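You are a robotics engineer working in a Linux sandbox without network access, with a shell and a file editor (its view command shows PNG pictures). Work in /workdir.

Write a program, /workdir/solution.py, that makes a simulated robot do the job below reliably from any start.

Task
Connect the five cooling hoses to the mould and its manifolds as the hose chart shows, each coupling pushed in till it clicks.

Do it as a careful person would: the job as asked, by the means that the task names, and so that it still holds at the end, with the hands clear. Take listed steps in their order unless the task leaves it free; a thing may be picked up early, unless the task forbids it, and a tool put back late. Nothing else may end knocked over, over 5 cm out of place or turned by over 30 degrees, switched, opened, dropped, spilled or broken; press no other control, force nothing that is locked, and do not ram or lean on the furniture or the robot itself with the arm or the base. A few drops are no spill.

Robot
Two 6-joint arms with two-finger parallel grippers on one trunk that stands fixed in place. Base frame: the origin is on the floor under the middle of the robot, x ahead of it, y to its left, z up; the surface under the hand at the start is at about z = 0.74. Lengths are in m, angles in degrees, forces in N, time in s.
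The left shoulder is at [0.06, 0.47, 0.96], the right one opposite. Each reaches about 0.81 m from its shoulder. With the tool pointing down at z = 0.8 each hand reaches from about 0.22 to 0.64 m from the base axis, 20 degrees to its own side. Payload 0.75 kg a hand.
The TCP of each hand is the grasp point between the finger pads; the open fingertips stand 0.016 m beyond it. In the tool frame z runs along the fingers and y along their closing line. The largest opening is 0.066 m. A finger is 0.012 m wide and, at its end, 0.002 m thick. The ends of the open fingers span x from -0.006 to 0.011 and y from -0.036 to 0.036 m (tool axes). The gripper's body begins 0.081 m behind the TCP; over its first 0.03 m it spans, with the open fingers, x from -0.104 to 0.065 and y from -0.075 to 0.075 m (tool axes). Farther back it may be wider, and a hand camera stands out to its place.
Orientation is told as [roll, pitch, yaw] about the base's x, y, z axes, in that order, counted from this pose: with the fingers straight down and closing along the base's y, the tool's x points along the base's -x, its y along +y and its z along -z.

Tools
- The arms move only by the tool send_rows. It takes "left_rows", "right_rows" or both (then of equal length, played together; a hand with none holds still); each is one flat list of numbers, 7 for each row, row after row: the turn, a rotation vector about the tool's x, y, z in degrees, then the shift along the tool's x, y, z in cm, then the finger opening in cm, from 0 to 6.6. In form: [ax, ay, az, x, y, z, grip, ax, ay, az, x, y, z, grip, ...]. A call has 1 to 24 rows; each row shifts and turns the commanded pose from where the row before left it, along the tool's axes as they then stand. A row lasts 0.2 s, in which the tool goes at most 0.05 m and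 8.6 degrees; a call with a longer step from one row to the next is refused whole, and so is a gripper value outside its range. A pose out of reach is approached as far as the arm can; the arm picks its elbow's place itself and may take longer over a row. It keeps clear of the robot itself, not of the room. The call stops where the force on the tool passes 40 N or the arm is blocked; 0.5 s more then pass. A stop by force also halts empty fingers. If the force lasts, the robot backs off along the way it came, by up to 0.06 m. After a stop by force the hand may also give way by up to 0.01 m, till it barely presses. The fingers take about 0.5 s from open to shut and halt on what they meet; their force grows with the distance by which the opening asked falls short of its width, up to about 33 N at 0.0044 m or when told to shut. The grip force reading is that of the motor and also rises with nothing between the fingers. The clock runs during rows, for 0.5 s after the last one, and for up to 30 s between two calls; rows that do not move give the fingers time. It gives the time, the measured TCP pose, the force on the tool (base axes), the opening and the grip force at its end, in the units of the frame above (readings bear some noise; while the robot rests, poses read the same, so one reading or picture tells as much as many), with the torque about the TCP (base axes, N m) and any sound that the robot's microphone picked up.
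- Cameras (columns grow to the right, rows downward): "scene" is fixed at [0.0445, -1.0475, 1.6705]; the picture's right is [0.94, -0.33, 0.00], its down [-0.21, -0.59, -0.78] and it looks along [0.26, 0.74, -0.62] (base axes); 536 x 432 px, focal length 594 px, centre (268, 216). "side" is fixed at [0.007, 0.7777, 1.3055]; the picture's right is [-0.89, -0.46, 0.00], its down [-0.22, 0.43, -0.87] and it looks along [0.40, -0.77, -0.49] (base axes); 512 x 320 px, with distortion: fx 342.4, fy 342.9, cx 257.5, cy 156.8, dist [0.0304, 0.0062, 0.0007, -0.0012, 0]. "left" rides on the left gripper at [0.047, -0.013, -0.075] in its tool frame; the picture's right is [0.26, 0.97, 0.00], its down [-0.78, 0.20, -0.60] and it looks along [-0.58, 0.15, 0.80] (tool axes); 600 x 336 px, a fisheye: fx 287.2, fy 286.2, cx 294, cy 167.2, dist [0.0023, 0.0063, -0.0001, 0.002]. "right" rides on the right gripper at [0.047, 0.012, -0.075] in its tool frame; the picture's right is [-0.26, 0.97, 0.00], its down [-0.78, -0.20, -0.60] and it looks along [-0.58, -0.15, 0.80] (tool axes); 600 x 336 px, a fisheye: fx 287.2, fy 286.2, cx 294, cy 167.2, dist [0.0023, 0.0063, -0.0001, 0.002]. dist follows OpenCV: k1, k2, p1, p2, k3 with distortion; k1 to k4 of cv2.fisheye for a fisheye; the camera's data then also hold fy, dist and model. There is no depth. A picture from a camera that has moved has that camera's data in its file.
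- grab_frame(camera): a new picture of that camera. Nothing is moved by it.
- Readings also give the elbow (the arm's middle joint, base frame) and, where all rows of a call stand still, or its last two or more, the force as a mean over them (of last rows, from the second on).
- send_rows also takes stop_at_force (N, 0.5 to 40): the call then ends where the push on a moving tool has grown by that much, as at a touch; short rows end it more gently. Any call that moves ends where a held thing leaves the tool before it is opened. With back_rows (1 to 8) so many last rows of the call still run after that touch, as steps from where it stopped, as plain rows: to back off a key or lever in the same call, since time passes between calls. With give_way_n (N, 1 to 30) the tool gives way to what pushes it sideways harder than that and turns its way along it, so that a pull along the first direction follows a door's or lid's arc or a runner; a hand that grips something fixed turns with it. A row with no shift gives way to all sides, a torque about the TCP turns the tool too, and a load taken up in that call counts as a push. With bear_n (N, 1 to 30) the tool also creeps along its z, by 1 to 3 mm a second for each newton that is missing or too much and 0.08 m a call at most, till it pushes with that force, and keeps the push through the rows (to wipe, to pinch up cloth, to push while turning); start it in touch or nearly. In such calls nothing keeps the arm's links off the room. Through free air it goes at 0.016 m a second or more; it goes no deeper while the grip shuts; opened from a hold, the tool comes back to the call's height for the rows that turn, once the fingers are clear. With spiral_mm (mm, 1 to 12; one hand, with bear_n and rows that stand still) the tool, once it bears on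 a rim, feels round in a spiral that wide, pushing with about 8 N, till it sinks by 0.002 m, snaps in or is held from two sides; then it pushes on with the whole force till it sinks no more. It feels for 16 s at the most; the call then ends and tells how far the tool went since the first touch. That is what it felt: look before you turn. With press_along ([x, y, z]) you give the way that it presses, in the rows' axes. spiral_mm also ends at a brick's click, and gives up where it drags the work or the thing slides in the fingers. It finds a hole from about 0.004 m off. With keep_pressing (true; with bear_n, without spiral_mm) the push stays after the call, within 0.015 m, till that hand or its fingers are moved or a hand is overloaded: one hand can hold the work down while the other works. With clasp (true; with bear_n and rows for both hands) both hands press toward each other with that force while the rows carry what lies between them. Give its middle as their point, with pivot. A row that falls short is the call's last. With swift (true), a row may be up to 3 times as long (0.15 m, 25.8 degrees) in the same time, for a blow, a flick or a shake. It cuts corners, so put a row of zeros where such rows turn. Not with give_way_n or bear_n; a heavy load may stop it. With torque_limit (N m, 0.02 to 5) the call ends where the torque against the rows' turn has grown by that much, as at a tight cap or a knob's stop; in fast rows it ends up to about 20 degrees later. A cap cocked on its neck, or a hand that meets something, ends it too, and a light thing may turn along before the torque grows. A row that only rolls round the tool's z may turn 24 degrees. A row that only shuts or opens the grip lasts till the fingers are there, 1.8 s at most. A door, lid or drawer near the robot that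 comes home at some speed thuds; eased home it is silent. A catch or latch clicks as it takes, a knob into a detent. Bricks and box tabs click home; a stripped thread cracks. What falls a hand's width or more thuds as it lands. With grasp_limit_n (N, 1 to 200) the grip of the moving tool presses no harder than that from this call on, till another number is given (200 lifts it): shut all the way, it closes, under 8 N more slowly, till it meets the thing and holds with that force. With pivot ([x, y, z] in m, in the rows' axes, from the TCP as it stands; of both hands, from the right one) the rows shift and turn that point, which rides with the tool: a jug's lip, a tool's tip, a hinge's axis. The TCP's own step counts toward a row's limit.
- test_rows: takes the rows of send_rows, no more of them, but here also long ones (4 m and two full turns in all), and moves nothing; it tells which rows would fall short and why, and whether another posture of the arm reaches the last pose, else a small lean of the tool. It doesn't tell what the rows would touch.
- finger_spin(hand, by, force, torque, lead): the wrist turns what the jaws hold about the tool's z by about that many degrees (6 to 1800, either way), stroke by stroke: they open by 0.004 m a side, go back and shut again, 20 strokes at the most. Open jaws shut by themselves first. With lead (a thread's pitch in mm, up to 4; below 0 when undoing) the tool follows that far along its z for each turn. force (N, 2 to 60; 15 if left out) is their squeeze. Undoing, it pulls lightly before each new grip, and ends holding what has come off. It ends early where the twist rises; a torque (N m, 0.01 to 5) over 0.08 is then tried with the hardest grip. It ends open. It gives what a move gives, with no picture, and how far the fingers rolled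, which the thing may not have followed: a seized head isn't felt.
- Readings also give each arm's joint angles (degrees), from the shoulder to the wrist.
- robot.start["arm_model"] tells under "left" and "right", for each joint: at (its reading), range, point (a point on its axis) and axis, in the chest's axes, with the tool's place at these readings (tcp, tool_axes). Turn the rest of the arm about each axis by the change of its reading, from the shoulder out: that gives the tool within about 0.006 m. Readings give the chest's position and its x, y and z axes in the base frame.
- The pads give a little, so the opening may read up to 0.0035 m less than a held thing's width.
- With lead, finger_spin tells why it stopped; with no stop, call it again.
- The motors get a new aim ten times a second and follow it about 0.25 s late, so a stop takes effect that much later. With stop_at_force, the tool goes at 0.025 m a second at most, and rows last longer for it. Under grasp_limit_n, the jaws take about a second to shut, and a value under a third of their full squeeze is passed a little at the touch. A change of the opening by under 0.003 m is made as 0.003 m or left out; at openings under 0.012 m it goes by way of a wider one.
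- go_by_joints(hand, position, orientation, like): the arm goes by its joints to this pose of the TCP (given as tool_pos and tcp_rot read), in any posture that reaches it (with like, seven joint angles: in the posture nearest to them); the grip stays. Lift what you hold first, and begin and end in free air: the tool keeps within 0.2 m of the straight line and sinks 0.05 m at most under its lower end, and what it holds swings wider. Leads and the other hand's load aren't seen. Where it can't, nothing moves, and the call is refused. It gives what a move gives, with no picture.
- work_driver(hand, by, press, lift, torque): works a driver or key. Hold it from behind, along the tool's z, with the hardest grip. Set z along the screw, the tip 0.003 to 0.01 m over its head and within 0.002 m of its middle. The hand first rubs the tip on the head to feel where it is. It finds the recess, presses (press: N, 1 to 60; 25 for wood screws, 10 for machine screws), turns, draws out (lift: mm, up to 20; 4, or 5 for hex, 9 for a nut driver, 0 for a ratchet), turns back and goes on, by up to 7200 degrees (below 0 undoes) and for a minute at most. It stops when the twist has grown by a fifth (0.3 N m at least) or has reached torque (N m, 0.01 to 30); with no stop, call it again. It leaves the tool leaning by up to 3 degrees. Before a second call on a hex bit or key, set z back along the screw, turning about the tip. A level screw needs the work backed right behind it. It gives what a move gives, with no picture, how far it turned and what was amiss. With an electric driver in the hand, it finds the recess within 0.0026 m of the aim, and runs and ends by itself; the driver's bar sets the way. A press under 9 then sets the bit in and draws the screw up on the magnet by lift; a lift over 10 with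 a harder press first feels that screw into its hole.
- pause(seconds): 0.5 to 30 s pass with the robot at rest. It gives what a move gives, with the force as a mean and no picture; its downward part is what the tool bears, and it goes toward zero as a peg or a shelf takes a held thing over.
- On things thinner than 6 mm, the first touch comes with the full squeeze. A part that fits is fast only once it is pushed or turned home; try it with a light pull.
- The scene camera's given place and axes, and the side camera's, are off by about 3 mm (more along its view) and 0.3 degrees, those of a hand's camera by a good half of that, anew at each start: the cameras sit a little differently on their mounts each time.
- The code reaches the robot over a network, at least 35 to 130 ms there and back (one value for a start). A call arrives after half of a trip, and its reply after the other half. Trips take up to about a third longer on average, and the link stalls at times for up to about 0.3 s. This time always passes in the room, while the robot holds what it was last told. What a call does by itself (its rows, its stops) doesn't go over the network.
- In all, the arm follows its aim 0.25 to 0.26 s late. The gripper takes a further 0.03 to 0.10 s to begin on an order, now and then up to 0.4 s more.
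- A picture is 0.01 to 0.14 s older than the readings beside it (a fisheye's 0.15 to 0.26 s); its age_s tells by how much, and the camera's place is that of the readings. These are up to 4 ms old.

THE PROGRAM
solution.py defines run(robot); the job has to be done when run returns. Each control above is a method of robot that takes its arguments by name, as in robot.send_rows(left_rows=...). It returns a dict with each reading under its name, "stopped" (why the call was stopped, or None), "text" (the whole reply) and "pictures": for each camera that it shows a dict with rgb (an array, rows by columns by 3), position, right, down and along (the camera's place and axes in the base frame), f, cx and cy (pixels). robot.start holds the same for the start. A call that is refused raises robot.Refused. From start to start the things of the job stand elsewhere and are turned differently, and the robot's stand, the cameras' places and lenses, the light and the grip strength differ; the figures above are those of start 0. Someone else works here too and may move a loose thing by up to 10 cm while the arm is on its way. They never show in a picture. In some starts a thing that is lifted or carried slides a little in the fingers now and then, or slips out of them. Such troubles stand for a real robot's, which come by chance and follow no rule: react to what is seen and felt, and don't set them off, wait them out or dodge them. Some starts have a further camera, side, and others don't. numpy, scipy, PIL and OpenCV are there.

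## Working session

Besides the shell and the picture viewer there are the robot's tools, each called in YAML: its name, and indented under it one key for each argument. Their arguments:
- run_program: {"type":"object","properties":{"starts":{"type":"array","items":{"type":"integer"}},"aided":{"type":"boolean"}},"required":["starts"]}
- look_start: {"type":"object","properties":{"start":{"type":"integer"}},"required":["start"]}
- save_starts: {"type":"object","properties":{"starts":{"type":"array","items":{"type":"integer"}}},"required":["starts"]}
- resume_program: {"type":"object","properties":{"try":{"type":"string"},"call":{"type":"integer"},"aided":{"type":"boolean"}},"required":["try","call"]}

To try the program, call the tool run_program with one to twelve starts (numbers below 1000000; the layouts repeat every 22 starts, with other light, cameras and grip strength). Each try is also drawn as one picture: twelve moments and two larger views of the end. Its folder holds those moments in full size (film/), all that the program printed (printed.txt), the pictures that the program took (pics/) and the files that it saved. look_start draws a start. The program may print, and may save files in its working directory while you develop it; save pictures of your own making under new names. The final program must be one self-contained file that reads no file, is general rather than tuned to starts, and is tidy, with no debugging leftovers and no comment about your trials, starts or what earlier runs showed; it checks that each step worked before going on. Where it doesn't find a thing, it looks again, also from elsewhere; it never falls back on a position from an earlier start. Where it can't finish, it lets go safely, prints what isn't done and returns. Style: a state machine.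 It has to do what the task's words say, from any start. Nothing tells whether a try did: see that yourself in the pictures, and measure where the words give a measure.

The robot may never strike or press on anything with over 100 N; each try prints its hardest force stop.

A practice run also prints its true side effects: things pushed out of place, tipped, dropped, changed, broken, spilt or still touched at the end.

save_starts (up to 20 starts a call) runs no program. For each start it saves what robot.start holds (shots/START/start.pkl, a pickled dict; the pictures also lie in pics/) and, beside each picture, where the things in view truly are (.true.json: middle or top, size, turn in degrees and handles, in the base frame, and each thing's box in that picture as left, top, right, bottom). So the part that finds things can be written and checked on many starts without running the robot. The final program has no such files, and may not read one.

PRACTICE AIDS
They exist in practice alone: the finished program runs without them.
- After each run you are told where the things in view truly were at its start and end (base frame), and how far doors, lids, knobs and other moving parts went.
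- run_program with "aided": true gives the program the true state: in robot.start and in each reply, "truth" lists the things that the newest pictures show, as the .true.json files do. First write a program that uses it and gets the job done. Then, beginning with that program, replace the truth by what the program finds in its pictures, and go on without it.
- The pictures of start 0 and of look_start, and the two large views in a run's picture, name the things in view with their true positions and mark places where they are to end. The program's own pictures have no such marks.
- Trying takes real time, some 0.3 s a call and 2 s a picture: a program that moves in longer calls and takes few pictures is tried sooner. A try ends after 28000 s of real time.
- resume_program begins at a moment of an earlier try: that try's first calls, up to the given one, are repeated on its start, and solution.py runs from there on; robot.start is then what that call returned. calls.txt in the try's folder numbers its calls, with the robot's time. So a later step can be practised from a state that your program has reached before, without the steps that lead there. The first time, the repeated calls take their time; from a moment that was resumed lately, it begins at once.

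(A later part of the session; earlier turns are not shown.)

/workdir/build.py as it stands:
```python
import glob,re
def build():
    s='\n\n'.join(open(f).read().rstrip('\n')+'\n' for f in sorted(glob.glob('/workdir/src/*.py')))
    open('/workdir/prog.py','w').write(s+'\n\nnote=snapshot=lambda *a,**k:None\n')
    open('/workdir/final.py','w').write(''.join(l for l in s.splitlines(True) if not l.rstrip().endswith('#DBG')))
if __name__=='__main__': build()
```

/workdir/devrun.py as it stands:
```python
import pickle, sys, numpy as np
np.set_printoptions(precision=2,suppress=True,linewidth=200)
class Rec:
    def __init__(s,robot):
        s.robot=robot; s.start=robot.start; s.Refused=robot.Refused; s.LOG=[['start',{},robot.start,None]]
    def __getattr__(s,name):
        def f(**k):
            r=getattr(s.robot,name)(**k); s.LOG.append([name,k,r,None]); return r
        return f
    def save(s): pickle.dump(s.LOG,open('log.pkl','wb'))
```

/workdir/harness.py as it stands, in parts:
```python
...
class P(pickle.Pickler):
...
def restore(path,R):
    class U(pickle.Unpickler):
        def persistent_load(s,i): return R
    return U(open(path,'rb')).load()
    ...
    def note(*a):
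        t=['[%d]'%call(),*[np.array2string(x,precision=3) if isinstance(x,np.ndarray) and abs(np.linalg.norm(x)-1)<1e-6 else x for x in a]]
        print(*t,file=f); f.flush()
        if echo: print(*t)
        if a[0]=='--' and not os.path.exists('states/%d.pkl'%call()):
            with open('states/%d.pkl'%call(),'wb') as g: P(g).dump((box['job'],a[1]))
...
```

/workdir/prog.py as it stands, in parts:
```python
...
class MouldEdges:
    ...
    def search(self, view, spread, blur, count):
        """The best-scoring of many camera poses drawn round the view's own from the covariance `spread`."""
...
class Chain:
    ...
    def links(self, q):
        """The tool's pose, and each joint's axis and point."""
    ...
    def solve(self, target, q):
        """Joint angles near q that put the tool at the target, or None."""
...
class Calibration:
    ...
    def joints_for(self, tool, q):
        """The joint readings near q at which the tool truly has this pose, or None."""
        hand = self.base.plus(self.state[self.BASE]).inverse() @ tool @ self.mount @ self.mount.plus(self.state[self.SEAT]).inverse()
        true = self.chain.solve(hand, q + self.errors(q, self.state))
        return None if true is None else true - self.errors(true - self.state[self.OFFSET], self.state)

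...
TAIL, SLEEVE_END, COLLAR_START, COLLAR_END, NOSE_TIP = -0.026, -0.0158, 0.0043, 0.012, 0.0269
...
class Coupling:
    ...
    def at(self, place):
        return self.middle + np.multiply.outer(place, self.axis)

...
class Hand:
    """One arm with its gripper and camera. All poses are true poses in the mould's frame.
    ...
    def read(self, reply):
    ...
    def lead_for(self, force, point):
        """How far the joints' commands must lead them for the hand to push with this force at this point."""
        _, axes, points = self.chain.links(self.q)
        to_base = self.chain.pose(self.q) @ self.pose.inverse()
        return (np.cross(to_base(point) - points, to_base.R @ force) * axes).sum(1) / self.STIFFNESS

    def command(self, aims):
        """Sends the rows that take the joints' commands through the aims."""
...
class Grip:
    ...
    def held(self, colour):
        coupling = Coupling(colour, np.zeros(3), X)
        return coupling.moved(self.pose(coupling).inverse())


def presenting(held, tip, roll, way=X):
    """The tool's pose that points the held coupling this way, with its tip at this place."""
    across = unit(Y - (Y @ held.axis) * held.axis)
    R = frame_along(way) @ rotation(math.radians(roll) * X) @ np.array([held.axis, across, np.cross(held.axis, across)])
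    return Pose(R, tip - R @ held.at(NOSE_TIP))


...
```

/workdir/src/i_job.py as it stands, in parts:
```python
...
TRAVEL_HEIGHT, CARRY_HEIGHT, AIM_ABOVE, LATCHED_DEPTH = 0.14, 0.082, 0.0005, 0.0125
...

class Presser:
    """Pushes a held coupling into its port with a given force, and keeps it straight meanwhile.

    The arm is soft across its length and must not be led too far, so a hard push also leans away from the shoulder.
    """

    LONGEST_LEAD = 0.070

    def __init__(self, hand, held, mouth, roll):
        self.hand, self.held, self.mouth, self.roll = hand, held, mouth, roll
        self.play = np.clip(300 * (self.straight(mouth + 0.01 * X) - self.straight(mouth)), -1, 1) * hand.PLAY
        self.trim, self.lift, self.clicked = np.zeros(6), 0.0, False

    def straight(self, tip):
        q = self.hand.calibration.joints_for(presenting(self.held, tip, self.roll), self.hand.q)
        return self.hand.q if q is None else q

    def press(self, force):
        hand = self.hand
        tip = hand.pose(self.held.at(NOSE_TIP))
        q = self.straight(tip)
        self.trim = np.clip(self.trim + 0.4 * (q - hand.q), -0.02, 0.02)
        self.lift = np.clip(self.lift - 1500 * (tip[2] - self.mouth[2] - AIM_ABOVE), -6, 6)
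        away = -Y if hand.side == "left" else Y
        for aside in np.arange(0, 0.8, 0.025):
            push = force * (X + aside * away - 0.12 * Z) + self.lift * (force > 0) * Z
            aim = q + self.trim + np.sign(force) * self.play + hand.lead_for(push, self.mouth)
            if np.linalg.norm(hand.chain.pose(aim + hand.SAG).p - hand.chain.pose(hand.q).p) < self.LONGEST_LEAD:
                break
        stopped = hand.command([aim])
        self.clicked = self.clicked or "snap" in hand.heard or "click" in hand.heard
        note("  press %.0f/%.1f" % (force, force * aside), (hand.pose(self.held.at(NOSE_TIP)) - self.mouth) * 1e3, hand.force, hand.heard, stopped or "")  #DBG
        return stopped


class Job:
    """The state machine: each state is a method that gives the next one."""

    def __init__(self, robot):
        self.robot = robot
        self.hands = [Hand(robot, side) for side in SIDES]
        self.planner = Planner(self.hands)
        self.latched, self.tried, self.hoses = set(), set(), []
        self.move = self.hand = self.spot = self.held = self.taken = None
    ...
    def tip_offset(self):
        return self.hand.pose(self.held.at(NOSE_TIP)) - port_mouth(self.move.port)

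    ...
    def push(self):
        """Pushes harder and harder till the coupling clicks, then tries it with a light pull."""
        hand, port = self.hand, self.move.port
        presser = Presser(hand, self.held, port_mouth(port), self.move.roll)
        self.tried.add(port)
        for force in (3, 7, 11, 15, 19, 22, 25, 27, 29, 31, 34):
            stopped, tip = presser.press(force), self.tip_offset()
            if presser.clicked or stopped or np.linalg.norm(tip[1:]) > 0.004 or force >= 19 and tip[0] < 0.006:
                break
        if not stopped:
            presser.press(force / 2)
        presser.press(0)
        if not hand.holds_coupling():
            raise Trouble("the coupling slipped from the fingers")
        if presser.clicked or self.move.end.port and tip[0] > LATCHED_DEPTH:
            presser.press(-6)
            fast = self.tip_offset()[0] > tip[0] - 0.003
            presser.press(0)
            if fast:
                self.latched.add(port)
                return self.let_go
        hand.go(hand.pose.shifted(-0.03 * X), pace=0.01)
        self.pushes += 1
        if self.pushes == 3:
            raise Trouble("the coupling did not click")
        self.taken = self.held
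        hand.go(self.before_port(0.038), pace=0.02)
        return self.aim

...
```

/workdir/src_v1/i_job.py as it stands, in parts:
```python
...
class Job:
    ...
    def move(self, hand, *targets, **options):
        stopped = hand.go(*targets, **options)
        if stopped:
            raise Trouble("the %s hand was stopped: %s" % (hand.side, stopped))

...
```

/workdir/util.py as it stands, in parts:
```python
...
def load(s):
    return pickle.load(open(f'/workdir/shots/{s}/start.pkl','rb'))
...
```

run_program:
  starts: [24,33,23,35,27,32]

```text
start 24: the program ran to its end; ended at 1081 s after 849 calls; force stops 5, the hardest at 40 N; side effects: none; picture: runs/017_start24/film.png
truly, at the start (base frame, m): blue hose middle [0.395, 0.465, 0.745]; blue coupling middle [0.471, 0.567, 0.748], turned -65.0 degrees; blue coupling middle [0.521, 0.458, 0.748], turned -63.0 degrees; blue hose middle [0.316, 0.356, 0.745]; blue coupling middle [0.427, 0.305, 0.748], turned -141.0 degrees; blue coupling middle [0.363, 0.251, 0.748], turned -126.0 degrees; black hose middle [0.258, 0.143, 0.745]; black coupling middle [0.379, 0.182, 0.748], turned -97.0 degrees; black coupling middle [0.359, 0.083, 0.748], turned -91.0 degrees; red hose middle [0.293, -0.004, 0.745]; red coupling middle [0.421, -0.016, 0.748], turned -122.0 degrees; red coupling middle [0.353, -0.114, 0.748], turned -123.0 degrees; red hose middle [0.293, -0.29, 0.745]; red coupling middle [0.353, -0.179, 0.748], turned -57.0 degrees; red coupling middle [0.419, -0.279, 0.748], turned -57.0 degrees
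truly, at the end (base frame, m): blue hose middle [0.354, 0.287, 0.775]; blue coupling middle [0.463, 0.362, 0.79], turned -90.0 degrees; blue coupling middle [0.463, 0.213, 0.79], turned -91.0 degrees; blue hose middle [0.358, 0.219, 0.773]; blue coupling middle [0.463, 0.315, 0.79], turned -90.0 degrees; blue coupling middle [0.463, 0.123, 0.79], turned -91.0 degrees; black hose middle [0.355, 0.1, 0.767]; black coupling middle [0.463, 0.168, 0.79], turned -90.0 degrees; black coupling middle [0.463, 0.033, 0.79], turned -90.0 degrees; red hose middle [0.359, -0.019, 0.774]; red coupling middle [0.463, 0.078, 0.79], turned -90.0 degrees; red coupling middle [0.463, -0.115, 0.79], turned -90.0 degrees; red hose middle [0.354, -0.087, 0.776]; red coupling middle [0.463, -0.013, 0.79], turned -90.0 degrees; red coupling middle [0.463, -0.162, 0.79], turned -90.0 degrees
[604] Setback: the coupling did not click
[849] All five hoses are connected.
real 866 s

start 33: the program ran to its end; ended at 889 s after 692 calls; force stops 3, the hardest at 40 N; side effects: none; picture: runs/017_start33/film.png
truly, at the start (base frame, m): blue hose middle [0.371, 0.423, 0.745]; blue coupling middle [0.448, 0.521, 0.748], turned -65.0 degrees; blue coupling middle [0.498, 0.412, 0.748], turned -65.0 degrees; blue hose middle [0.305, 0.248, 0.745]; blue coupling middle [0.379, 0.35, 0.748], turned -64.0 degrees; blue coupling middle [0.431, 0.242, 0.748], turned -64.0 degrees; black hose middle [0.329, 0.117, 0.745]; black coupling middle [0.449, 0.159, 0.748], turned -99.0 degrees; black coupling middle [0.43, 0.04, 0.748], turned -99.0 degrees; red hose middle [0.298, -0.066, 0.745]; red coupling middle [0.417, -0.022, 0.748], turned -98.0 degrees; red coupling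 middle [0.4, -0.141, 0.748], turned -98.0 degrees; red hose middle [0.371, -0.331, 0.745]; red coupling middle [0.437, -0.223, 0.748], turned -60.0 degrees; red coupling middle [0.498, -0.327, 0.748], turned -60.0 degrees
truly, at the end (base frame, m): blue hose middle [0.404, 0.289, 0.777]; blue coupling middle [0.513, 0.362, 0.79], turned -89.0 degrees; blue coupling middle [0.513, 0.212, 0.79], turned -90.0 degrees; blue hose middle [0.408, 0.218, 0.775]; blue coupling middle [0.513, 0.315, 0.79], turned -89.0 degrees; blue coupling middle [0.513, 0.123, 0.79], turned -90.0 degrees; black hose middle [0.405, 0.1, 0.768]; black coupling middle [0.513, 0.167, 0.79], turned -90.0 degrees; black coupling middle [0.513, 0.033, 0.79], turned -90.0 degrees; red hose middle [0.409, -0.019, 0.773]; red coupling middle [0.513, 0.077, 0.79], turned -89.0 degrees; red coupling middle [0.513, -0.115, 0.79], turned -91.0 degrees; red hose middle [0.404, -0.086, 0.775]; red coupling middle [0.513, -0.012, 0.79], turned -90.0 degrees; red coupling middle [0.513, -0.162, 0.79], turned -90.0 degrees
[548] Setback: the coupling did not click
[692] All five hoses are connected.
real 748 s

start 23: the program ran to its end; ended at 928 s after 735 calls; force stops 5, the hardest at 43 N; side effects: none; picture: runs/017_start23/film.png
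truly, at the start (base frame, m): blue hose middle [0.266, 0.319, 0.747]; blue coupling middle [0.384, 0.333, 0.748], turned -115.0 degrees; blue coupling middle [0.359, 0.234, 0.749], turned -105.0 degrees; blue hose middle [0.369, 0.228, 0.745]; blue coupling middle [0.481, 0.288, 0.748], turned -88.0 degrees; blue coupling middle [0.481, 0.168, 0.748], turned -92.0 degrees; black hose middle [0.344, 0.053, 0.746]; black coupling middle [0.471, 0.113, 0.748], turned -115.0 degrees; black coupling middle [0.421, 0.003, 0.748], turned -114.0 degrees; red hose middle [0.257, -0.054, 0.748]; red coupling middle [0.347, 0.037, 0.749], turned -70.0 degrees; red coupling middle [0.377, -0.072, 0.748], turned -70.0 degrees; red hose middle [0.402, -0.301, 0.745]; red coupling middle [0.528, -0.317, 0.748], turned -125.0 degrees; red coupling middle [0.458, -0.414, 0.748], turned -125.0 degrees
truly, at the end (base frame, m): blue hose middle [0.409, 0.164, 0.778]; blue coupling middle [0.513, 0.265, 0.79], turned -90.0 degrees; blue coupling middle [0.513, 0.072, 0.79], turned -90.0 degrees; blue hose middle [0.404, 0.238, 0.776]; blue coupling middle [0.513, 0.312, 0.79], turned -90.0 degrees; blue coupling middle [0.512, 0.163, 0.79], turned -90.0 degrees; black hose middle [0.423, 0.009, 0.769]; black coupling middle [0.513, 0.117, 0.79], turned -90.0 degrees; black coupling middle [0.513, -0.017, 0.79], turned -90.0 degrees; red hose middle [0.409, -0.069, 0.772]; red coupling middle [0.512, 0.027, 0.79], turned -90.0 degrees; red coupling middle [0.513, -0.165, 0.79], turned -90.0 degrees; red hose middle [0.404, -0.137, 0.773]; red coupling middle [0.513, -0.062, 0.789], turned -90.0 degrees; red coupling middle [0.513, -0.212, 0.79], turned -91.0 degrees
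[267] Setback: the fingers did not close on one coupling
[590] Setback: the coupling did not click
[735] All five hoses are connected.
real 803 s

start 35: the program ran to its end; ended at 887 s after 650 calls; force stops 2, the hardest at 40 N; side effects: none; picture: runs/017_start35/film.png
truly, at the start (base frame, m): blue hose middle [0.385, 0.485, 0.745]; blue coupling middle [0.511, 0.499, 0.748], turned -112.0 degrees; blue coupling middle [0.467, 0.388, 0.748], turned -112.0 degrees; blue hose middle [0.362, 0.303, 0.745]; blue coupling middle [0.488, 0.32, 0.748], turned -111.0 degrees; blue coupling middle [0.445, 0.208, 0.748], turned -111.0 degrees; black hose middle [0.313, 0.023, 0.745]; black coupling middle [0.414, 0.099, 0.748], turned -82.0 degrees; black coupling middle [0.432, -0.02, 0.748], turned -82.0 degrees; red hose middle [0.359, -0.165, 0.745]; red coupling middle [0.422, -0.057, 0.748], turned -61.0 degrees; red coupling middle [0.498, -0.188, 0.748], turned -78.0 degrees; red hose middle [0.362, -0.153, 0.752]; red coupling middle [0.485, -0.134, 0.748], turned -109.0 degrees; red coupling middle [0.448, -0.246, 0.749], turned -110.0 degrees
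truly, at the end (base frame, m): blue hose middle [0.404, 0.237, 0.777]; blue coupling middle [0.512, 0.312, 0.79], turned -90.0 degrees; blue coupling middle [0.513, 0.163, 0.79], turned -90.0 degrees; blue hose middle [0.408, 0.169, 0.774]; blue coupling middle [0.513, 0.265, 0.79], turned -90.0 degrees; blue coupling middle [0.513, 0.073, 0.79], turned -90.0 degrees; black hose middle [0.406, 0.051, 0.768]; black coupling middle [0.513, 0.118, 0.79], turned -90.0 degrees; black coupling middle [0.513, -0.018, 0.79], turned -90.0 degrees; red hose middle [0.417, -0.119, 0.775]; red coupling middle [0.513, -0.062, 0.79], turned -91.0 degrees; red coupling middle [0.511, -0.212, 0.789], turned -90.0 degrees; red hose middle [0.409, -0.068, 0.773]; red coupling middle [0.513, 0.028, 0.79], turned -89.0 degrees; red coupling middle [0.513, -0.165, 0.79], turned -90.0 degrees
[557] Setback: the coupling cannot be brought before its port
[585] Setback: the coupling does not show between the fingers
[587] Setback: the coupling does not show between the fingers
[590] Setback: the right hand was stopped in row 4 (right hand): the force on the tool passed its limit at 40 N (the readings
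[650] All five hoses are connected.
real 734 s

start 27: the program ran to its end; ended at 1103 s after 841 calls; force stops 10, the hardest at 40 N; side effects: none; picture: runs/017_start27/film.png
truly, at the start (base frame, m): blue hose middle [0.271, 0.231, 0.745]; blue coupling middle [0.385, 0.27, 0.748], turned -100.0 degrees; blue coupling middle [0.38, 0.176, 0.748], turned -88.0 degrees; blue hose middle [0.301, 0.02, 0.745]; blue coupling middle [0.416, 0.072, 0.748], turned -94.0 degrees; blue coupling middle [0.409, -0.045, 0.748], turned -93.0 degrees; black hose middle [0.351, 0.1, 0.748]; black coupling middle [0.483, 0.119, 0.748], turned -104.0 degrees; black coupling middle [0.429, 0.007, 0.748], turned -109.0 degrees; red hose middle [0.316, -0.219, 0.745]; red coupling middle [0.418, -0.143, 0.748], turned -82.0 degrees; red coupling middle [0.435, -0.262, 0.748], turned -82.0 degrees; red hose middle [0.371, -0.438, 0.745]; red coupling middle [0.488, -0.391, 0.748], turned -97.0 degrees; red coupling middle [0.474, -0.511, 0.748], turned -97.0 degrees
truly, at the end (base frame, m): blue hose middle [0.405, 0.137, 0.774]; blue coupling middle [0.513, 0.212, 0.79], turned -91.0 degrees; blue coupling middle [0.513, 0.062, 0.79], turned -90.0 degrees; blue hose middle [0.409, 0.068, 0.773]; blue coupling middle [0.513, 0.165, 0.79], turned -90.0 degrees; blue coupling middle [0.513, -0.028, 0.79], turned -90.0 degrees; black hose middle [0.405, -0.051, 0.766]; black coupling middle [0.513, 0.017, 0.789], turned -90.0 degrees; black coupling middle [0.513, -0.117, 0.79], turned -90.0 degrees; red hose middle [0.408, -0.17, 0.775]; red coupling middle [0.513, -0.073, 0.79], turned -89.0 degrees; red coupling middle [0.513, -0.265,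 0.79], turned -90.0 degrees; red hose middle [0.404, -0.236, 0.776]; red coupling middle [0.513, -0.163, 0.79], turned -90.0 degrees; red coupling middle [0.513, -0.312, 0.79], turned -91.0 degrees
[308] Setback: the coupling did not click
[392] Setback: the coupling did not click
[487] Setback: the coupling did not click
[841] All five hoses are connected.
real 884 s

start 32: the program ran to its end; ended at 1270 s after 997 calls; force stops 13, the hardest at 40 N; side effects: none; picture: runs/017_start32/film.png
truly, at the start (base frame, m): blue hose middle [0.309, 0.475, 0.748]; blue coupling middle [0.398, 0.496, 0.749], turned 120.0 degrees; blue coupling middle [0.402, 0.416, 0.748], turned 40.0 degrees; blue hose middle [0.341, 0.278, 0.745]; blue coupling middle [0.467, 0.3, 0.748], turned -107.0 degrees; blue coupling middle [0.427, 0.187, 0.748], turned -109.0 degrees; black hose middle [0.325, 0.15, 0.745]; black coupling middle [0.451, 0.13, 0.748], turned -127.0 degrees; black coupling middle [0.376, 0.036, 0.748], turned -128.0 degrees; red hose middle [0.329, -0.163, 0.745]; red coupling middle [0.421, -0.076, 0.748], turned -75.0 degrees; red coupling middle [0.452, -0.192, 0.748], turned -75.0 degrees; red hose middle [0.401, -0.355, 0.745]; red coupling middle [0.465, -0.246, 0.748], turned -58.0 degrees; red coupling middle [0.528, -0.348, 0.748], turned -58.0 degrees
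truly, at the end (base frame, m): blue hose middle [0.436, 0.257, 0.805]; blue coupling middle [0.513, 0.163, 0.79], turned 89.0 degrees; blue coupling middle [0.513, 0.312, 0.79], turned -90.0 degrees; blue hose middle [0.408, 0.168, 0.773]; blue coupling middle [0.513, 0.265, 0.79], turned -89.0 degrees; blue coupling middle [0.513, 0.073, 0.79], turned -90.0 degrees; black hose middle [0.405, 0.05, 0.766]; black coupling middle [0.513, 0.117, 0.79], turned -90.0 degrees; black coupling middle [0.512, -0.017, 0.79], turned -91.0 degrees; red hose middle [0.409, -0.068, 0.772]; red coupling middle [0.513, 0.027, 0.79], turned -90.0 degrees; red coupling middle [0.513, -0.165, 0.79], turned -90.0 degrees; red hose middle [0.405, -0.137, 0.775]; red coupling middle [0.513, -0.062, 0.79], turned -90.0 degrees; red coupling middle [0.513, -0.212, 0.79], turned -91.0 degrees
[452] Setback: the right hand was stopped in row 4 (right hand): the force on the tool passed its limit at 40 N (the readings
[545] Setback: the coupling did not click
[606] Setback: the coupling cannot be brought before its port
[828] Setback: the coupling did not click
[997] All five hoses are connected.
real 1026 s
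```

```bash
cd /workdir && cat > pu.py <<'E'
# pu.py [-f] RUN... : push table (-f: failures only, plus summary)
import sys,re,numpy as np,collections
only='-f' in sys.argv; S=collections.defaultdict(lambda:[0,0,[]])
for r in [a for a in sys.argv[1:] if a[0]!='-']:
    cur=None; P=[]
    def flush():
        global P
        if P:
            top=max(range(len(P)),key=lambda i:P[i][1]); ok=any('snap' in p[4] for p in P)
            e=S[lean,'outer' if cur[-1] in 'ABCD' else 'inner']; e[0]+=ok; e[1]+=1; e[2]+=[P[top][1]]*ok
            if not(only and ok): print('%s %4s %-8s l%-2s r%-3s ax %.0f t0 %-16s'%(r.split('start')[1],P[0][0],cur,lean,roll,held[0],tip[1:]),' '.join('%d:%.1f'%(p[1],p[3][0]) for p in P[2:top+1:2]),'| %d/%.0f'%P[top][1:3],P[top][3],'snap' if ok else 'F' if 'force' in P[top][4] else 'B' if 'block' in P[top][4] else '')
        P=[]
    for l in open(f'runs/{r}/notes.txt'):
        n=l.split(']')[0][1:]
        nums=lambda s:[float(x) for x in re.findall(r'-?\d+\.?\d*',s)]
        if '] move' in l: w=l.split(); mv=w[2][0]+' '+w[3][:3]+' '+l.split(']')[2].split()[0]; le=int(re.search(r"lean': (-?\d+)",l)[1]); ro=l.split('} roll ')[1].split()[0]
        if '  held' in l: a=nums(l.split('[')[3].split(']')[0]); h=(np.degrees(np.arcsin(a[2])),np.degrees(a[1]))
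        if '  tip' in l: t=nums(l.split('[')[2].split(']')[0])
        if '-- push' in l: cur,held,tip,lean,roll=mv,h,t,le,ro
        elif '  press' in l:
            f=nums(l.split('press')[1].split('[')[0]); P.append((n,f[0],f[1],nums(l.split('[')[2].split(']')[0]),l.split(']')[3].strip()))
        elif '--' in l: flush()
for k in sorted(S): print(k,'%d/%d'%tuple(S[k][:2]),'mean force %.1f'%np.mean(S[k][2] or [0]))
E
python3 pu.py -f $(cd runs; ls -d 017*)
```

```text
23  213 l blu 1  l25 r0   ax 23 t0 [1.0, -0.6]       | 3/0 [1.1, 3.2, -2.6] 
23  400 r bla 5  l25 r8   ax 24 t0 [0.0, 0.2]       11:9.9 19:10.5 25:11.8 29:11.3 | 29/17 [11.3, 1.6, -2.3] F
23  470 r red 4  l25 r16  ax 28 t0 [1.4, 0.9]       11:4.2 19:7.2 25:10.1 | 25/16 [10.1, 0.7, 0.6] F
23  537 l bla 2  l17 r0   ax 17 t0 [-0.9, -0.2]      | 3/0 [3.0, 0.5, -9.3] 
23  552 l bla 2  l17 r0   ax -3 t0 [-0.3, 1.0]      11:5.4 19:9.4 | 19/0 [9.4, -0.0, 0.9] F
23  584 l bla 2  l17 r0   ax -4 t0 [-0.4, 0.9]      11:6.2 19:11.1 | 19/0 [11.1, 0.4, 1.2] F
23  687 l blu B  l17 r0   ax 15 t0 [-1.2, 0.9]      11:1.5 19:3.8 | 19/0 [3.8, -2.7, -0.7] 
24  189 l blu 3  l9  r0   ax 7 t0 [-0.3, -0.1]     11:8.3 19:10.4 25:12.1 29:16.3 | 31/11 [16.0, -0.3, 1.9] F
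24  334 l bla 5  l25 r0   ax 23 t0 [0.1, 0.6]        | 3/0 [1.3, 5.9, -14.7] 
24  409 l red 4  l25 r0   ax 24 t0 [0.5, -0.3]      11:8.7 19:10.3 25:11.8 | 25/9 [11.8, -0.7, -2.4] F
24  547 l blu A  l9  r0   ax 8 t0 [0.1, 0.4]       11:3.0 19:3.3 | 19/0 [3.3, 1.2, -0.1] 
24  566 l blu A  l9  r0   ax 6 t0 [-0.3, -0.0]     11:6.4 19:9.8 25:10.9 29:11.5 34:13.2 | 34/0 [13.2, 1.4, 0.7] 
24  591 l blu A  l9  r0   ax 7 t0 [-0.3, 0.4]      11:3.8 19:7.2 25:9.9 29:10.3 34:10.8 | 34/0 [10.8, 1.2, 0.2] 
24  652 l blu A  l9  r0   ax 8 t0 [-0.4, 1.3]      11:2.4 19:8.8 25:9.5 29:10.0 34:11.7 | 34/0 [11.7, 0.5, 0.7] 
24  677 l blu A  l9  r0   ax 11 t0 [0.2, 0.7]       11:3.0 19:4.0 | 19/0 [4.0, 0.2, -2.2] 
24  751 r red 6  l9  r8   ax 8 t0 [-0.4, 0.6]       | 3/0 [1.2, 0.3, -6.6] 
24  766 r red 6  l9  r8   ax 1 t0 [-0.8, -0.1]     11:7.4 19:9.9 25:11.6 | 25/12 [11.6, 1.3, 0.2] F
27  266 r blu 3  l25 r0   ax 25 t0 [-0.8, -0.3]     11:10.0 | 15/2 [10.5, 0.2, -2.0] F
27  283 r blu 3  l25 r0   ax 20 t0 [-0.6, 0.7]      11:6.2 19:12.1 | 19/6 [12.1, 0.0, -0.2] F
27  301 r blu 3  l25 r0   ax 18 t0 [-0.2, 1.0]      11:5.7 19:11.0 | 22/9 [11.2, 0.0, 0.2] F
27  350 r blu 3  l25 r0   ax 25 t0 [-0.1, 1.0]       | 7/0 [5.7, -0.1, -4.3] 
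27  366 r blu 3  l25 r0   ax 18 t0 [-0.9, 0.8]      11:3.7 19:10.3 25:11.5 | 25/12 [11.5, 0.4, 0.7] F
27  386 r blu 3  l25 r0   ax 19 t0 [1.3, -0.1]      11:9.8 19:11.9 | 19/6 [11.9, 0.2, 0.1] F
27  435 r bla 5  l25 r0   ax 27 t0 [0.4, -1.3]      11:7.0 19:10.6 25:11.4 29:16.4 | 31/11 [20.4, -0.1, 3.2] F
27  458 r bla 5  l25 r0   ax 26 t0 [-0.6, 1.0]      11:4.1 19:10.5 25:11.6 | 25/6 [11.6, -0.2, 0.3] F
27  478 r bla 5  l25 r0   ax 22 t0 [1.3, -0.3]      11:5.8 19:9.9 25:10.4 | 27/7 [9.7, -0.4, 1.4] F
27  681 r blu 3  l25 r0   ax 33 t0 [0.3, 0.5]       11:5.5 19:10.4 25:11.8 | 27/15 [11.7, -0.1, 0.8] F
27  702 r blu 3  l25 r0   ax 35 t0 [0.4, 0.9]       11:4.5 19:10.3 25:12.1 29:12.4 | 31/19 [12.3, 0.3, 1.0] F
32  113 l bla 2  l17 r0   ax 14 t0 [-0.3, 0.3]       | 3/0 [4.5, -0.6, -4.3] 
32  425 r bla 5  l25 r0   ax 25 t0 [0.1, 0.6]        | 3/0 [3.2, 0.2, -6.2] 
32  503 r bla 5  l25 r0   ax 24 t0 [-0.9, 1.0]       | 3/0 [1.2, -4.2, -10.6] 
32  518 r bla 5  l25 r0   ax 15 t0 [0.2, -0.1]      11:9.3 19:11.0 | 22/12 [11.0, 0.8, -0.6] F
32  537 r bla 5  l25 r0   ax 13 t0 [-1.2, 1.3]      11:5.4 19:10.8 25:12.0 | 25/16 [12.0, 0.7, -0.7] F
32  648 l bla 5  l31 r-16 ax 30 t0 [0.9, -0.2]       | 3/0 [0.3, 1.6, -8.1] 
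32  721 r red 4  l25 r16  ax 25 t0 [-0.8, 0.4]      11:10.0 19:11.5 | 19/11 [11.5, 0.7, -0.0] F
32  783 r red 6  l17 r0   ax 14 t0 [0.6, 1.0]       11:4.7 19:7.6 25:11.6 | 27/16 [14.1, 0.5, 0.8] F
32  804 r red 6  l17 r0   ax 14 t0 [-1.2, 0.1]      11:9.4 19:10.8 25:10.7 | 25/13 [10.7, -0.6, 1.1] F
32  824 r red 6  l17 r0   ax 15 t0 [-1.1, 0.5]       | 7/0 [1.9, -4.1, -0.3] 
32  872 r red 6  l25 r0   ax 25 t0 [-0.1, -0.1]     11:8.2 19:10.8 25:12.2 | 27/15 [12.4, 0.6, 1.5] F
32  893 r red 6  l25 r0   ax 25 t0 [-0.5, 0.2]      11:6.7 19:11.8 25:12.6 | 25/13 [12.6, 0.3, 0.8] F
33  265 l blu 1  l17 r0   ax 16 t0 [0.1, 0.6]       11:7.9 19:10.0 25:12.2 29:12.7 | 31/2 [12.7, -0.1, -2.5] F
33  393 l bla 5  l25 r0   ax 23 t0 [-0.2, 0.2]      11:8.1 19:10.1 25:10.1 | 25/11 [10.1, -0.6, -1.8] F
33  507 r red 6  l17 r16  ax 13 t0 [2.5, -1.3]       | 3/0 [-1.6, 4.3, -5.7] 
33  522 r red 6  l17 r16  ax 14 t0 [2.0, -0.7]      11:-1.9 19:-1.5 | 19/6 [-1.5, 2.4, -0.5] 
33  541 r red 6  l17 r16  ax 13 t0 [2.4, 0.5]       11:-2.0 19:-2.0 | 19/6 [-2.0, 2.3, 0.1] 
33  584 r red 6  l25 r8   ax 24 t0 [0.0, 1.2]       11:8.5 19:10.6 | 19/6 [10.6, 1.0, -1.0] F
33  647 r red D  l25 r0   ax 24 t0 [-0.2, 0.7]      11:2.4 19:4.6 | 19/0 [4.6, -0.7, 0.5] 
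35  434 r bla 5  l25 r8   ax 25 t0 [-0.7, -0.1]     11:6.6 19:10.3 25:11.4 29:11.5 | 29/17 [11.5, 0.3, 0.9] F
(9, 'inner') 4/7 mean force 27.0
(9, 'outer') 7/12 mean force 26.0
(17, 'inner') 5/16 mean force 23.8
(17, 'outer') 11/12 mean force 24.2
(25, 'inner') 25/51 mean force 23.0
(25, 'outer') 5/6 mean force 23.2
(31, 'inner') 2/3 mean force 23.5
(31, 'outer') 1/1 mean force 27.0
```

```bash
cd /workdir && sed -n '/^\[25[0-9]\] -- aim/,/^\[29[0-9]\] -- aim/p' runs/017_start27/notes.txt | cut -c1-110 | head -52; echo; sed -n '/^\[32[0-9]\] -- aim/,/^\[34[0-9]\] -- push/p' runs/017_start24/notes.txt | cut -c1-110 | head -24
```

```text
[323] -- aim
[324]   held [-2.8 -0.1 14.5] [-0.93   0.005  0.367] 14 0.34 [14, 11, 16, 11]
[325]   tip [-24.1   5.5  -9.6] [ 1.     0.006 -0.01 ]
[327]   held [-3.9  0.  15.4] [-0.921 -0.001  0.39 ] 19 0.46 [19]
[327]   tip [-15.1   4.1  -8.6]
[328]   tip [-11.1   2.7  -5. ]
[330]   held [-4.   0.1 15.4] [-0.918 -0.004  0.395] 19 0.46 [19]
[330]   tip [-5.2  0.5 -2.4]
[331]   tip [-3.5 -0.2 -1. ]
[332]   tip [-1.1  0.8 -0.9]
[333]   tip [1.1 0.1 0.6]
[333] -- push
[334]   press 3/0.0 [  1.3   5.9 -14.7] [ 1.5 -5.6 -2.3]  
[335]   press 2/0.0 [  3.1   5.6 -18.6] [ 3.5 -8.7 -4.8]  
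[336]   press 0/0.0 [  2.4   6.6 -19.3] [ 4.2 -7.2 -0.4]  
[338] -- aim
[339]   held [-3.5  0.2 13.5] [-0.939 -0.013  0.345] 12 0.27 [12, 8, 11, 13]
[340]   tip [-23.6  -0.4   1.6] [ 1.    -0.002 -0.002]
[342]   held [-2.2 -0.1 11.5] [-0.959 -0.008  0.282] 18 0.41 [12, 15, 17, 18]
[342]   tip [-16.7   0.2   4.2]
[343]   tip [-10.6   0.4   1.5]
[345]   held [-3.  -0.1 12.6] [-0.963 -0.012  0.27 ] 22 0.51 [22]
[345]   tip [-4.7 -1.1  1.8]
[346]   tip [-3.3 -0.3  1.4]
```

```bash
cd /workdir && cat > t6.py <<'E'
import re,sys,glob,numpy as np
np.set_printoptions(precision=1,suppress=True,linewidth=200)
for r in sorted(sum((glob.glob(f'runs/{a}*') for a in sys.argv[1:]),[])):
    T=[];F=[];L=open(r+'/notes.txt').readlines()
    nums=lambda s:[float(x) for x in re.findall(r'-?\d+\.?\d*',s)]
    for i,l in enumerate(L):
        if '  tip' in l and l.count('[')==3: T.append(nums(l.split('[')[2]))
        if 'press 15/' in l or 'press 19/' in l: F.append((nums(l.split('press')[1])[0],*nums(l.split('[')[3].split(']')[0])))
    T=np.array(T)-(-22,0,.5);F=np.array(F)
    print(r[5:],len(T),'go err rms',np.sqrt((T**2).mean(0)),'max',np.abs(T).max(0),' read/asked %.2f +- %.2f'%((np.linalg.norm(F[:,1:],axis=1)/F[:,0]).mean(),(np.linalg.norm(F[:,1:],axis=1)/F[:,0]).std()))
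E
python3 t6.py 016 017;  sed -n '/^\[26[0-9]\] -- push/,/^\[30[0-9]\] -- push/p' runs/017_start27/notes.txt | grep -v held | cut -c1-110 | head -42
```

```text
016_start0 11 go err rms [1.4 2.  4.3] max [2.9 4.2 7.9]  read/asked 1.38 +- 0.24
016_start11 10 go err rms [2.2 2.5 5.4] max [3.7 3.2 8.7]  read/asked 1.42 +- 0.24
016_start2 7 go err rms [2.  2.9 4.9] max [3.7 5.2 8.4]  read/asked 1.48 +- 0.21
016_start9 10 go err rms [1.8 1.7 4.3] max [4.1 3.5 9.9]  read/asked 1.25 +- 0.28
017_start23 17 go err rms [2.5 1.9 4.5] max [5.5 4.  9.8]  read/asked 1.34 +- 0.46
017_start24 20 go err rms [1.8 3.3 4.9] max [ 2.8  9.3 14.1]  read/asked 1.40 +- 0.34
017_start27 21 go err rms [2.1 2.8 5.1] max [ 3.9  7.2 14.4]  read/asked 1.50 +- 0.44
017_start32 24 go err rms [2.  2.8 7.1] max [ 4.5  7.5 18.5]  read/asked 1.56 +- 0.38
017_start33 17 go err rms [1.8 1.9 4.7] max [4.  3.5 9.2]  read/asked 1.41 +- 0.42
017_start35 13 go err rms [2.8 1.7 4.2] max [8.4 3.2 6.4]  read/asked 1.36 +- 0.26
[265] -- push
[266]   press 3/0.0 [ 3.7 -0.1 -2.7] [0.7 7.7 6.5]  
[267]   press 7/0.0 [ 7.   0.6 -2.2] [-21.  -17.5   2.3]  
[268]   press 11/0.0 [10.   0.9 -2.4] [-27.7 -15.9   4. ]  
[269]   press 15/1.5 [10.5  0.2 -2. ] [-7.6 -8.3  2.1]  stopped in row 2 (right hand): the force on the tool p
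[270]   press 0/0.0 [10.5  0.  -2.3] [5.7 9.8 5.5]  
[272] -- aim
[274]   tip [-23.9   2.1   4.7] [1.    0.002 0.007]
[276]   tip [-14.6  -0.2  -0.2]
[277]   tip [-9.1  0.1  0.7]
[279]   tip [-6.7  0.7  3. ]
[280]   tip [-3.1 -0.5  1.2]
[281]   tip [-0.5 -0.3  0.6]
[282]   tip [ 1.2 -0.6  0.7]
[282] -- push
[283]   press 3/0.0 [ 3.3 -0.9 -0. ] [-13.5 -11.8   1.3]  
[284]   press 7/0.0 [ 4.3  0.4 -0.1] [-14.8  -6.9   1.5]  
[285]   press 11/0.0 [ 6.2  0.8 -0.3] [-21.4 -11.3   0.6]  
[286]   press 15/1.1 [10.7  1.  -0.4] [-25.5 -12.7  -1.1]  
[287]   press 19/5.7 [12.1  0.  -0.2] [1.2 2.2 1.8]  stopped in row 2 (right hand): the force on the tool pass
[288]   press 0/0.0 [11.7  0.1 -1.1] [12.  14.5  2.1]  
[290] -- aim
[292]   tip [-24.9   3.9   3.1] [1.    0.003 0.006]
[294]   tip [-13.8  -0.6   2.1]
[295]   tip [-11.1   1.    0.8]
[297]   tip [-3.7  0.   0.4]
[298]   tip [-3.   0.7 -0.4]
[299]   tip [-1.7 -0.1 -0.5]
[300]   tip [ 0.5 -0.2  1. ]
[300] -- push
```

```bash
cd /workdir && cat > t7.py <<'E'
import harness,re,sys,glob,pickle,numpy as np
from prog import *
np.set_printoptions(precision=0,suppress=True,linewidth=220)
f=Hand.PLAY*Hand.STIFFNESS
for r in sys.argv[1:]:
    L=pickle.load(open(f'runs/{r}/log.pkl','rb')); N=open(f'runs/{r}/notes.txt').read()
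    for c in map(int,re.findall(r'\[(\d+)\] -- push',N)):
        job,_=harness.restore(f'runs/{r}/states/{c}.pkl',None); h=job.hand; s=h.side
        pose,axes,points=h.chain.links(h.q); J=np.concatenate([np.cross(axes,pose.p-points),axes],1).T
        dq=np.linalg.solve(J,np.r_[X,0,0,0]); pred=np.linalg.solve(J.T,f*np.sign(dq))[:3]
        F=lambda k:-np.array(L[k][2].get(s+'_mean force',L[k][2][s+'_ft_force']))
        free=np.mean([F(k) for k in (c-2,c-1,c)],0); k=c+1
        while 'snap' not in str(L[k][2].get('heard')) and not L[k][2].get('stopped') and re.search(r'\[%d\]   press'%(k+1),N): k+=1
        ok='snap' in str(L[k][2].get('heard'))
        if ok or L[k][2].get('stopped'): print(r[9:],c,s[0],job.move.port,'l%d'%job.move.grip.lean,'q',np.degrees(h.q[:5]),'pred',pred,'free',free,'before',F(k-1),'SNAP' if ok else 'stop',F(k) if ok else '')
E
python3 t7.py 017_start27 017_start35
```

```text
27 54 l B l25 q [ 42.  37.  90. -28.  37.] pred [ 17. -15.  -6.] free [ 8. -6. -2.] before [28. -6. -5.] SNAP [24. -0. -0.]
27 105 r C l17 q [ 29.  32.  97. -14.  40.] pred [19. 10. -6.] free [ 9.  5. -2.] before [28.  3. -2.] SNAP [27. -0. -1.]
27 157 r 6 l17 q [ 40.  40.  82. -18.  48.] pred [19. 16. -5.] free [10.  8. -1.] before [23.  2.  1.] SNAP [24.  2.  4.]
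27 209 r D l17 q [ 23.  28. 104. -13.  35.] pred [19.  7. -6.] free [ 9.  4. -2.] before [28.  3. -3.] SNAP [24.  0.  1.]
27 265 r 3 l25 q [ 51.  57.  50. -23.  62.] pred [27. 34. -4.] free [10. 13. -2.] before [28. 16. -4.] stop 
27 282 r 3 l25 q [ 51.  57.  49. -20.  63.] pred [28. 34. -4.] free [12. 15. -1.] before [26. 13.  1.] stop 
27 300 r 3 l25 q [ 50.  59.  45. -17.  66.] pred [32. 38. -3.] free [11. 13. -1.] before [28. 16.  4.] stop 
27 365 r 3 l25 q [ 50.  59.  44. -17.  67.] pred [32. 38. -3.] free [14. 16. -1.] before [22.  6.  1.] stop 
27 385 r 3 l25 q [ 51.  58.  47. -18.  64.] pred [30. 36. -3.] free [12. 13. -1.] before [32. 20.  2.] stop 
27 434 r 5 l25 q [ 46.  42.  81. -32.  42.] pred [18. 18. -6.] free [ 8.  9. -2.] before [29.  8.  3.] stop 
27 457 r 5 l25 q [ 45.  43.  77. -28.  45.] pred [19. 19. -5.] free [ 9. 10. -2.] before [32. 11. -2.] stop 
27 477 r 5 l25 q [ 44.  45.  74. -23.  48.] pred [20. 19. -5.] free [10.  9. -2.] before [32.  9. -7.] stop 
27 528 r 5 l25 q [ 45.  43.  78. -27.  47.] pred [19. 19. -5.] free [ 9.  9. -2.] before [28. 10. -1.] SNAP [25.  4.  1.]
27 583 r 4 l17 q [ 47.  51.  60. -16.  60.] pred [24. 25. -4.] free [10. 12. -1.] before [34. 17. -1.] SNAP [29. 11.  3.]
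27 631 l 2 l25 q [ 52.  52.  61. -22.  47.] pred [ 21. -27.  -5.] free [  9. -11.  -2.] before [ 30. -17.  -5.] SNAP [ 24. -13.  -3.]
27 680 r 3 l25 q [ 54.  54.  59. -37.  53.] pred [20. 28. -5.] free [ 9. 12. -2.] before [33. 21.  0.] stop 
27 701 r 3 l25 q [ 54.  53.  62. -40.  50.] pred [19. 27. -6.] free [ 7. 10. -3.] before [30. 17.  4.] stop 
27 731 r 3 l25 q [ 55.  53.  63. -43.  50.] pred [19. 27. -6.] free [ 9. 12. -2.] before [29. 18. -2.] SNAP [20.  5.  2.]
27 775 l 1 l25 q [ 50.  50.  65. -26.  51.] pred [ 20. -24.  -5.] free [  9. -11.  -2.] before [ 32. -16.   0.] SNAP [22. -6.  3.]
27 812 l A l17 q [ 35.  34.  92. -15.  40.] pred [ 19. -13.  -5.] free [ 8. -6. -1.] before [30. -3. -1.] SNAP [31. -2.  2.]
35 52 l 2 l25 q [ 46.  41.  81. -27.  42.] pred [ 18. -18.  -5.] free [ 8. -9. -2.] before [28. -8. -5.] SNAP [27. -7. -1.]
35 101 r 6 l25 q [ 49.  49.  66. -23.  52.] pred [21. 24. -5.] free [ 9. 10. -2.] before [32. 15. -2.] SNAP [31. 15. -1.]
35 174 r D l17 q [ 34.  35.  92. -12.  42.] pred [19. 12. -5.] free [ 9.  6. -1.] before [32.  3. -1.] SNAP [35.  4. -1.]
35 232 l B l9 q [27. 33. 95. -7. 43.] pred [ 20. -10.  -5.] free [ 8. -4. -2.] before [27. -2. -3.] SNAP [23. -1.  3.]
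35 284 l 3 l25 q [ 50.  47.  71. -28.  46.] pred [ 19. -22.  -5.] free [  8. -10.  -2.] before [ 25. -11.  -5.] SNAP [ 27. -12.  -3.]
35 333 l 1 l9 q [38. 42. 78. -8. 52.] pred [ 21. -16.  -5.] free [ 9. -7. -2.] before [30. -4. -4.] SNAP [20.  3. -2.]
35 385 l A l9 q [ 22.  30. 100.  -6.  41.] pred [20. -7. -6.] free [ 8. -3. -1.] before [29. -4. -0.] SNAP [25.  0.  3.]
35 433 r 5 l25 q [ 50.  52.  61. -18.  48.] pred [22. 26. -5.] free [10. 13. -2.] before [28. 13.  0.] stop 
35 455 r 5 l25 q [ 51.  51.  63. -21.  44.] pred [21. 25. -5.] free [11. 12. -2.] before [22.  7. -1.] SNAP [24. 11.  4.]
35 501 r 4 l25 q [ 52.  56.  54. -14.  44.] pred [25. 31. -5.] free [11. 14. -1.] before [20.  7. -3.] SNAP [26. 15.  1.]
35 620 r C l31 q [ 43.  35.  96. -39.  33.] pred [16. 15. -6.] free [ 9.  6. -2.] before [32.  4. -5.] SNAP [27. -0. -2.]
```

```bash
cd /workdir && cat > t8.py <<'E'
import re,sys,glob,numpy as np
np.set_printoptions(precision=1,suppress=True,linewidth=200)
nums=lambda s:[float(x) for x in re.findall(r'-?\d+\.?\d*',s)]
D=[]
for r in sorted(sum((glob.glob(f'runs/{a}*') for a in sys.argv[1:]),[])):
    snap=False
    for l in open(r+'/notes.txt'):
        if '] move' in l: w=l.split(); side,col=w[2],w[3]; lean=int(re.search(r"lean': (-?\d+)",l)[1]); n=0
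        if '  taken' in l: tk=np.array(nums(l.split('[')[2])); ta=np.array(nums(l.split('[')[3])[:3])
        if '  shut' in l: sh=nums(l.split('[')[2])
        if '  held' in l: hm=np.array(nums(l.split('[')[2])); ha=np.array(nums(l.split('[')[3])[:3]); ag=nums(l.split(']')[3])[0]
        if '-- push' in l: n+=1
        if 'snap' in l: snap=True
        if snap and 'press 0/' in l:
            snap=False; t=nums(l.split('[')[2].split(']')[0]); s=np.array([-.6,0,.8])
            if n==1: D.append((r[9:],side,col,lean,t[0]-15,t[2],(hm-tk)@s,(hm-tk)@np.array([.8,0,.6]),np.degrees(np.arcsin(ha[2])-np.arcsin(ta[2])),sh[2],ag))
A=np.array([d[3:] for d in D]); print(len(A),'cols lean,dx,dz,fit-taken along sight,across,pitch,shutz,agree'); print(A.mean(0),A.std(0))
for key in (0,1,2,3):
    for v in sorted({d[key] for d in D}):
        m=np.array([d[key]==v for d in D]); print(v,m.sum(),A[m].mean(0)[1:],A[m].std(0)[1:4])
print(np.array2string(np.corrcoef(A.T)[1],precision=2))
E
python3 t8.py 016 017
```

```text
72 cols lean,dx,dz,fit-taken along sight,across,pitch,shutz,agree
[21.3  0.4  0.1 -0.7 -0.5 -0.7  0.9 20. ] [5.7 0.8 0.8 0.9 0.5 0.9 0.8 4.1]
start0 9 [ 0.4 -0.1 -0.4 -0.6 -0.2  0.8 20.7] [0.9 0.7 0.8]
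start11 8 [ 0.2 -0.1 -0.6 -0.5 -0.6  1.  16.6] [0.4 0.7 0.4]
start2 4 [-0.3  0.4 -1.4 -0.7 -0.5  1.5 16.5] [0.1 0.3 0.7]
start23 6 [-0.1  0.2 -1.6 -0.9 -0.2  1.3 19.3] [0.7 1.  1.5]
start24 5 [ 0.8 -0.2  0.4 -0.2 -1.1  1.5 19. ] [0.9 0.6 1.2]
start27 9 [ 0.8 -0.1 -0.7 -0.6 -0.8  0.8 21.4] [0.6 0.9 0.5]
start32 6 [ 0.6  0.3 -0.6 -0.  -1.3  0.5 20.7] [0.8 0.7 0.6]
start33 6 [ 0.1  0.3 -0.8 -0.2 -1.   0.7 22.7] [0.4 0.7 0.3]
start35 9 [ 0.7  0.3 -0.5 -0.6 -0.7  0.7 22.6] [1.  0.8 0.5]
start9 10 [ 0.2 -0.1 -1.  -0.5 -0.5  1.1 18.5] [0.5 0.6 0.6]
left 42 [ 0.5 -0.1 -0.6 -0.3 -0.7  0.9 21.2] [0.8 0.8 1. ]
right 30 [ 0.2  0.3 -0.9 -0.7 -0.6  0.9 18.2] [0.8 0.6 0.6]
black 13 [ 0.5 -0.3 -0.3 -0.6 -0.5  1.1 22.3] [0.7 0.9 0.6]
blue 28 [ 0.5  0.  -0.7 -0.3 -0.8  0.9 21.2] [0.7 0.8 1.2]
red 31 [ 0.2  0.3 -0.9 -0.6 -0.7  1.  17.8] [0.8 0.6 0.6]
9 8 [ 0.5  0.3 -0.3 -0.3 -0.7  0.6 21.6] [0.7 0.9 1. ]
17 19 [ 0.6  0.3 -0.8 -0.6 -0.7  0.7 18.6] [0.9 0.7 0.7]
25 43 [ 0.3 -0.1 -0.6 -0.5 -0.8  1.1 20. ] [0.7 0.7 0.6]
31 2 [-0.7  0.6 -3.1 -1.   1.5  1.8 24. ] [0.2 0.5 1.9]
[-0.18  1.   -0.31  0.46  0.14 -0.13  0.07  0.12]
```

```bash
cd /workdir && python3 - <<'E'
p='src/i_job.py'; s=open(p).read()
a=s.index('class Presser:'); b=s.index('class Job:')
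s=s[:a]+'''class Presser:
    """Pushes a held coupling into its port with a given force, and keeps it straight meanwhile.

    The arm is soft across its length and must not be led too far, so a hard push also leans away from the shoulder.
    The last of the push comes from bending the wrist, while the friction in the shoulder and the elbow bears the load.
    """

    LONGEST_LEAD = 0.070

    def __init__(self, hand, held, mouth, roll):
        self.hand, self.held, self.mouth, self.roll = hand, held, mouth, roll
        self.play = np.clip(300 * (self.straight(mouth + 0.01 * X) - self.straight(mouth)), -1, 1) * hand.PLAY
        self.trim, self.lift, self.anchor, self.clicked = np.zeros(6), 0.0, hand.q, False

    def straight(self, tip):
        q = self.hand.calibration.joints_for(presenting(self.held, tip, self.roll), self.hand.q)
        return self.hand.q if q is None else q

    def press(self, force, bend=0.0):
        hand = self.hand
        tip = hand.pose(self.held.at(NOSE_TIP))
        if not bend:
            self.anchor = self.straight(tip)
            self.trim = np.clip(self.trim + 0.4 * (self.anchor - hand.q), -0.02, 0.02)
        self.lift = np.clip(self.lift - 1500 * (tip[2] - self.mouth[2] - AIM_ABOVE), -6, 6)
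        away = -Y if hand.side == "left" else Y
        for aside in np.arange(0, 0.8, 0.025):
            push = force * (X + aside * away - 0.12 * Z) + self.lift * (force > 0) * Z
            aim = self.anchor + self.trim + np.sign(force) * self.play + hand.lead_for(push, self.mouth)
            if np.linalg.norm(hand.chain.pose(aim + hand.SAG).p - hand.chain.pose(self.anchor).p) < self.LONGEST_LEAD:
                break
        aim[4] -= math.radians(bend)
        stopped = hand.command([(hand.q + hand.play + aim) / 2, aim])
        self.clicked = self.clicked or "snap" in hand.heard or "click" in hand.heard
        note("  press %.0f/%.1f" % (force + bend, force * aside), (hand.pose(self.held.at(NOSE_TIP)) - self.mouth) * 1e3, hand.force, hand.heard, stopped or "", "b%.1f" % bend, np.degrees(np.arcsin((hand.pose.R @ self.held.axis)[1:])))  #DBG
        return stopped


'''+s[b:]
s=s.replace('''        self.tried.add(port)
        for force in (3, 7, 11, 15, 19, 22, 25, 27, 29, 31, 34):
            stopped, tip = presser.press(force), self.tip_offset()
            if presser.clicked or stopped or np.linalg.norm(tip[1:]) > 0.004 or force >= 19 and tip[0] < 0.006:
                break
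''','''        self.tried.add(port)
        if not self.move.end.port:
            hand.play = presser.play
        force = bend = 0.0
        while bend < 2.3:
            if bend or force >= 24 or np.linalg.norm(hand.force) > 28:
                bend += 0.4
            else:
                force += 4 if force < 16 else 2.7
            stopped, tip = presser.press(force, bend), self.tip_offset()
            if presser.clicked or stopped or np.linalg.norm(tip[1:]) > 0.004 or force > 18 and tip[0] < 0.006:
                break
''')
open(p,'w').write(s)
E
python3 build.py; cat > solution.py <<'E'
import sys; sys.path.insert(0,'/workdir')
import harness,pickle,glob
def run(robot):
    r=open('/workdir/RESUME').read().split()
    import os
    s=os.path.basename(os.getcwd()).split('start')[1]
    key=[x for x in r if x.split('@')[0].endswith('start'+s)][0].split('@')
    harness.run(robot,resume=(key[0],int(key[1])),script=lambda job:job.push(),echo=True)
E
echo "017_start27@265 017_start32@720 017_start24@408 017_start35@433" > RESUME; ls runs/017_start32/states | grep -E "^72"; ls runs/017_start24/states | grep -E "^40"
```

```text
720.pkl
728.pkl
408.pkl
```

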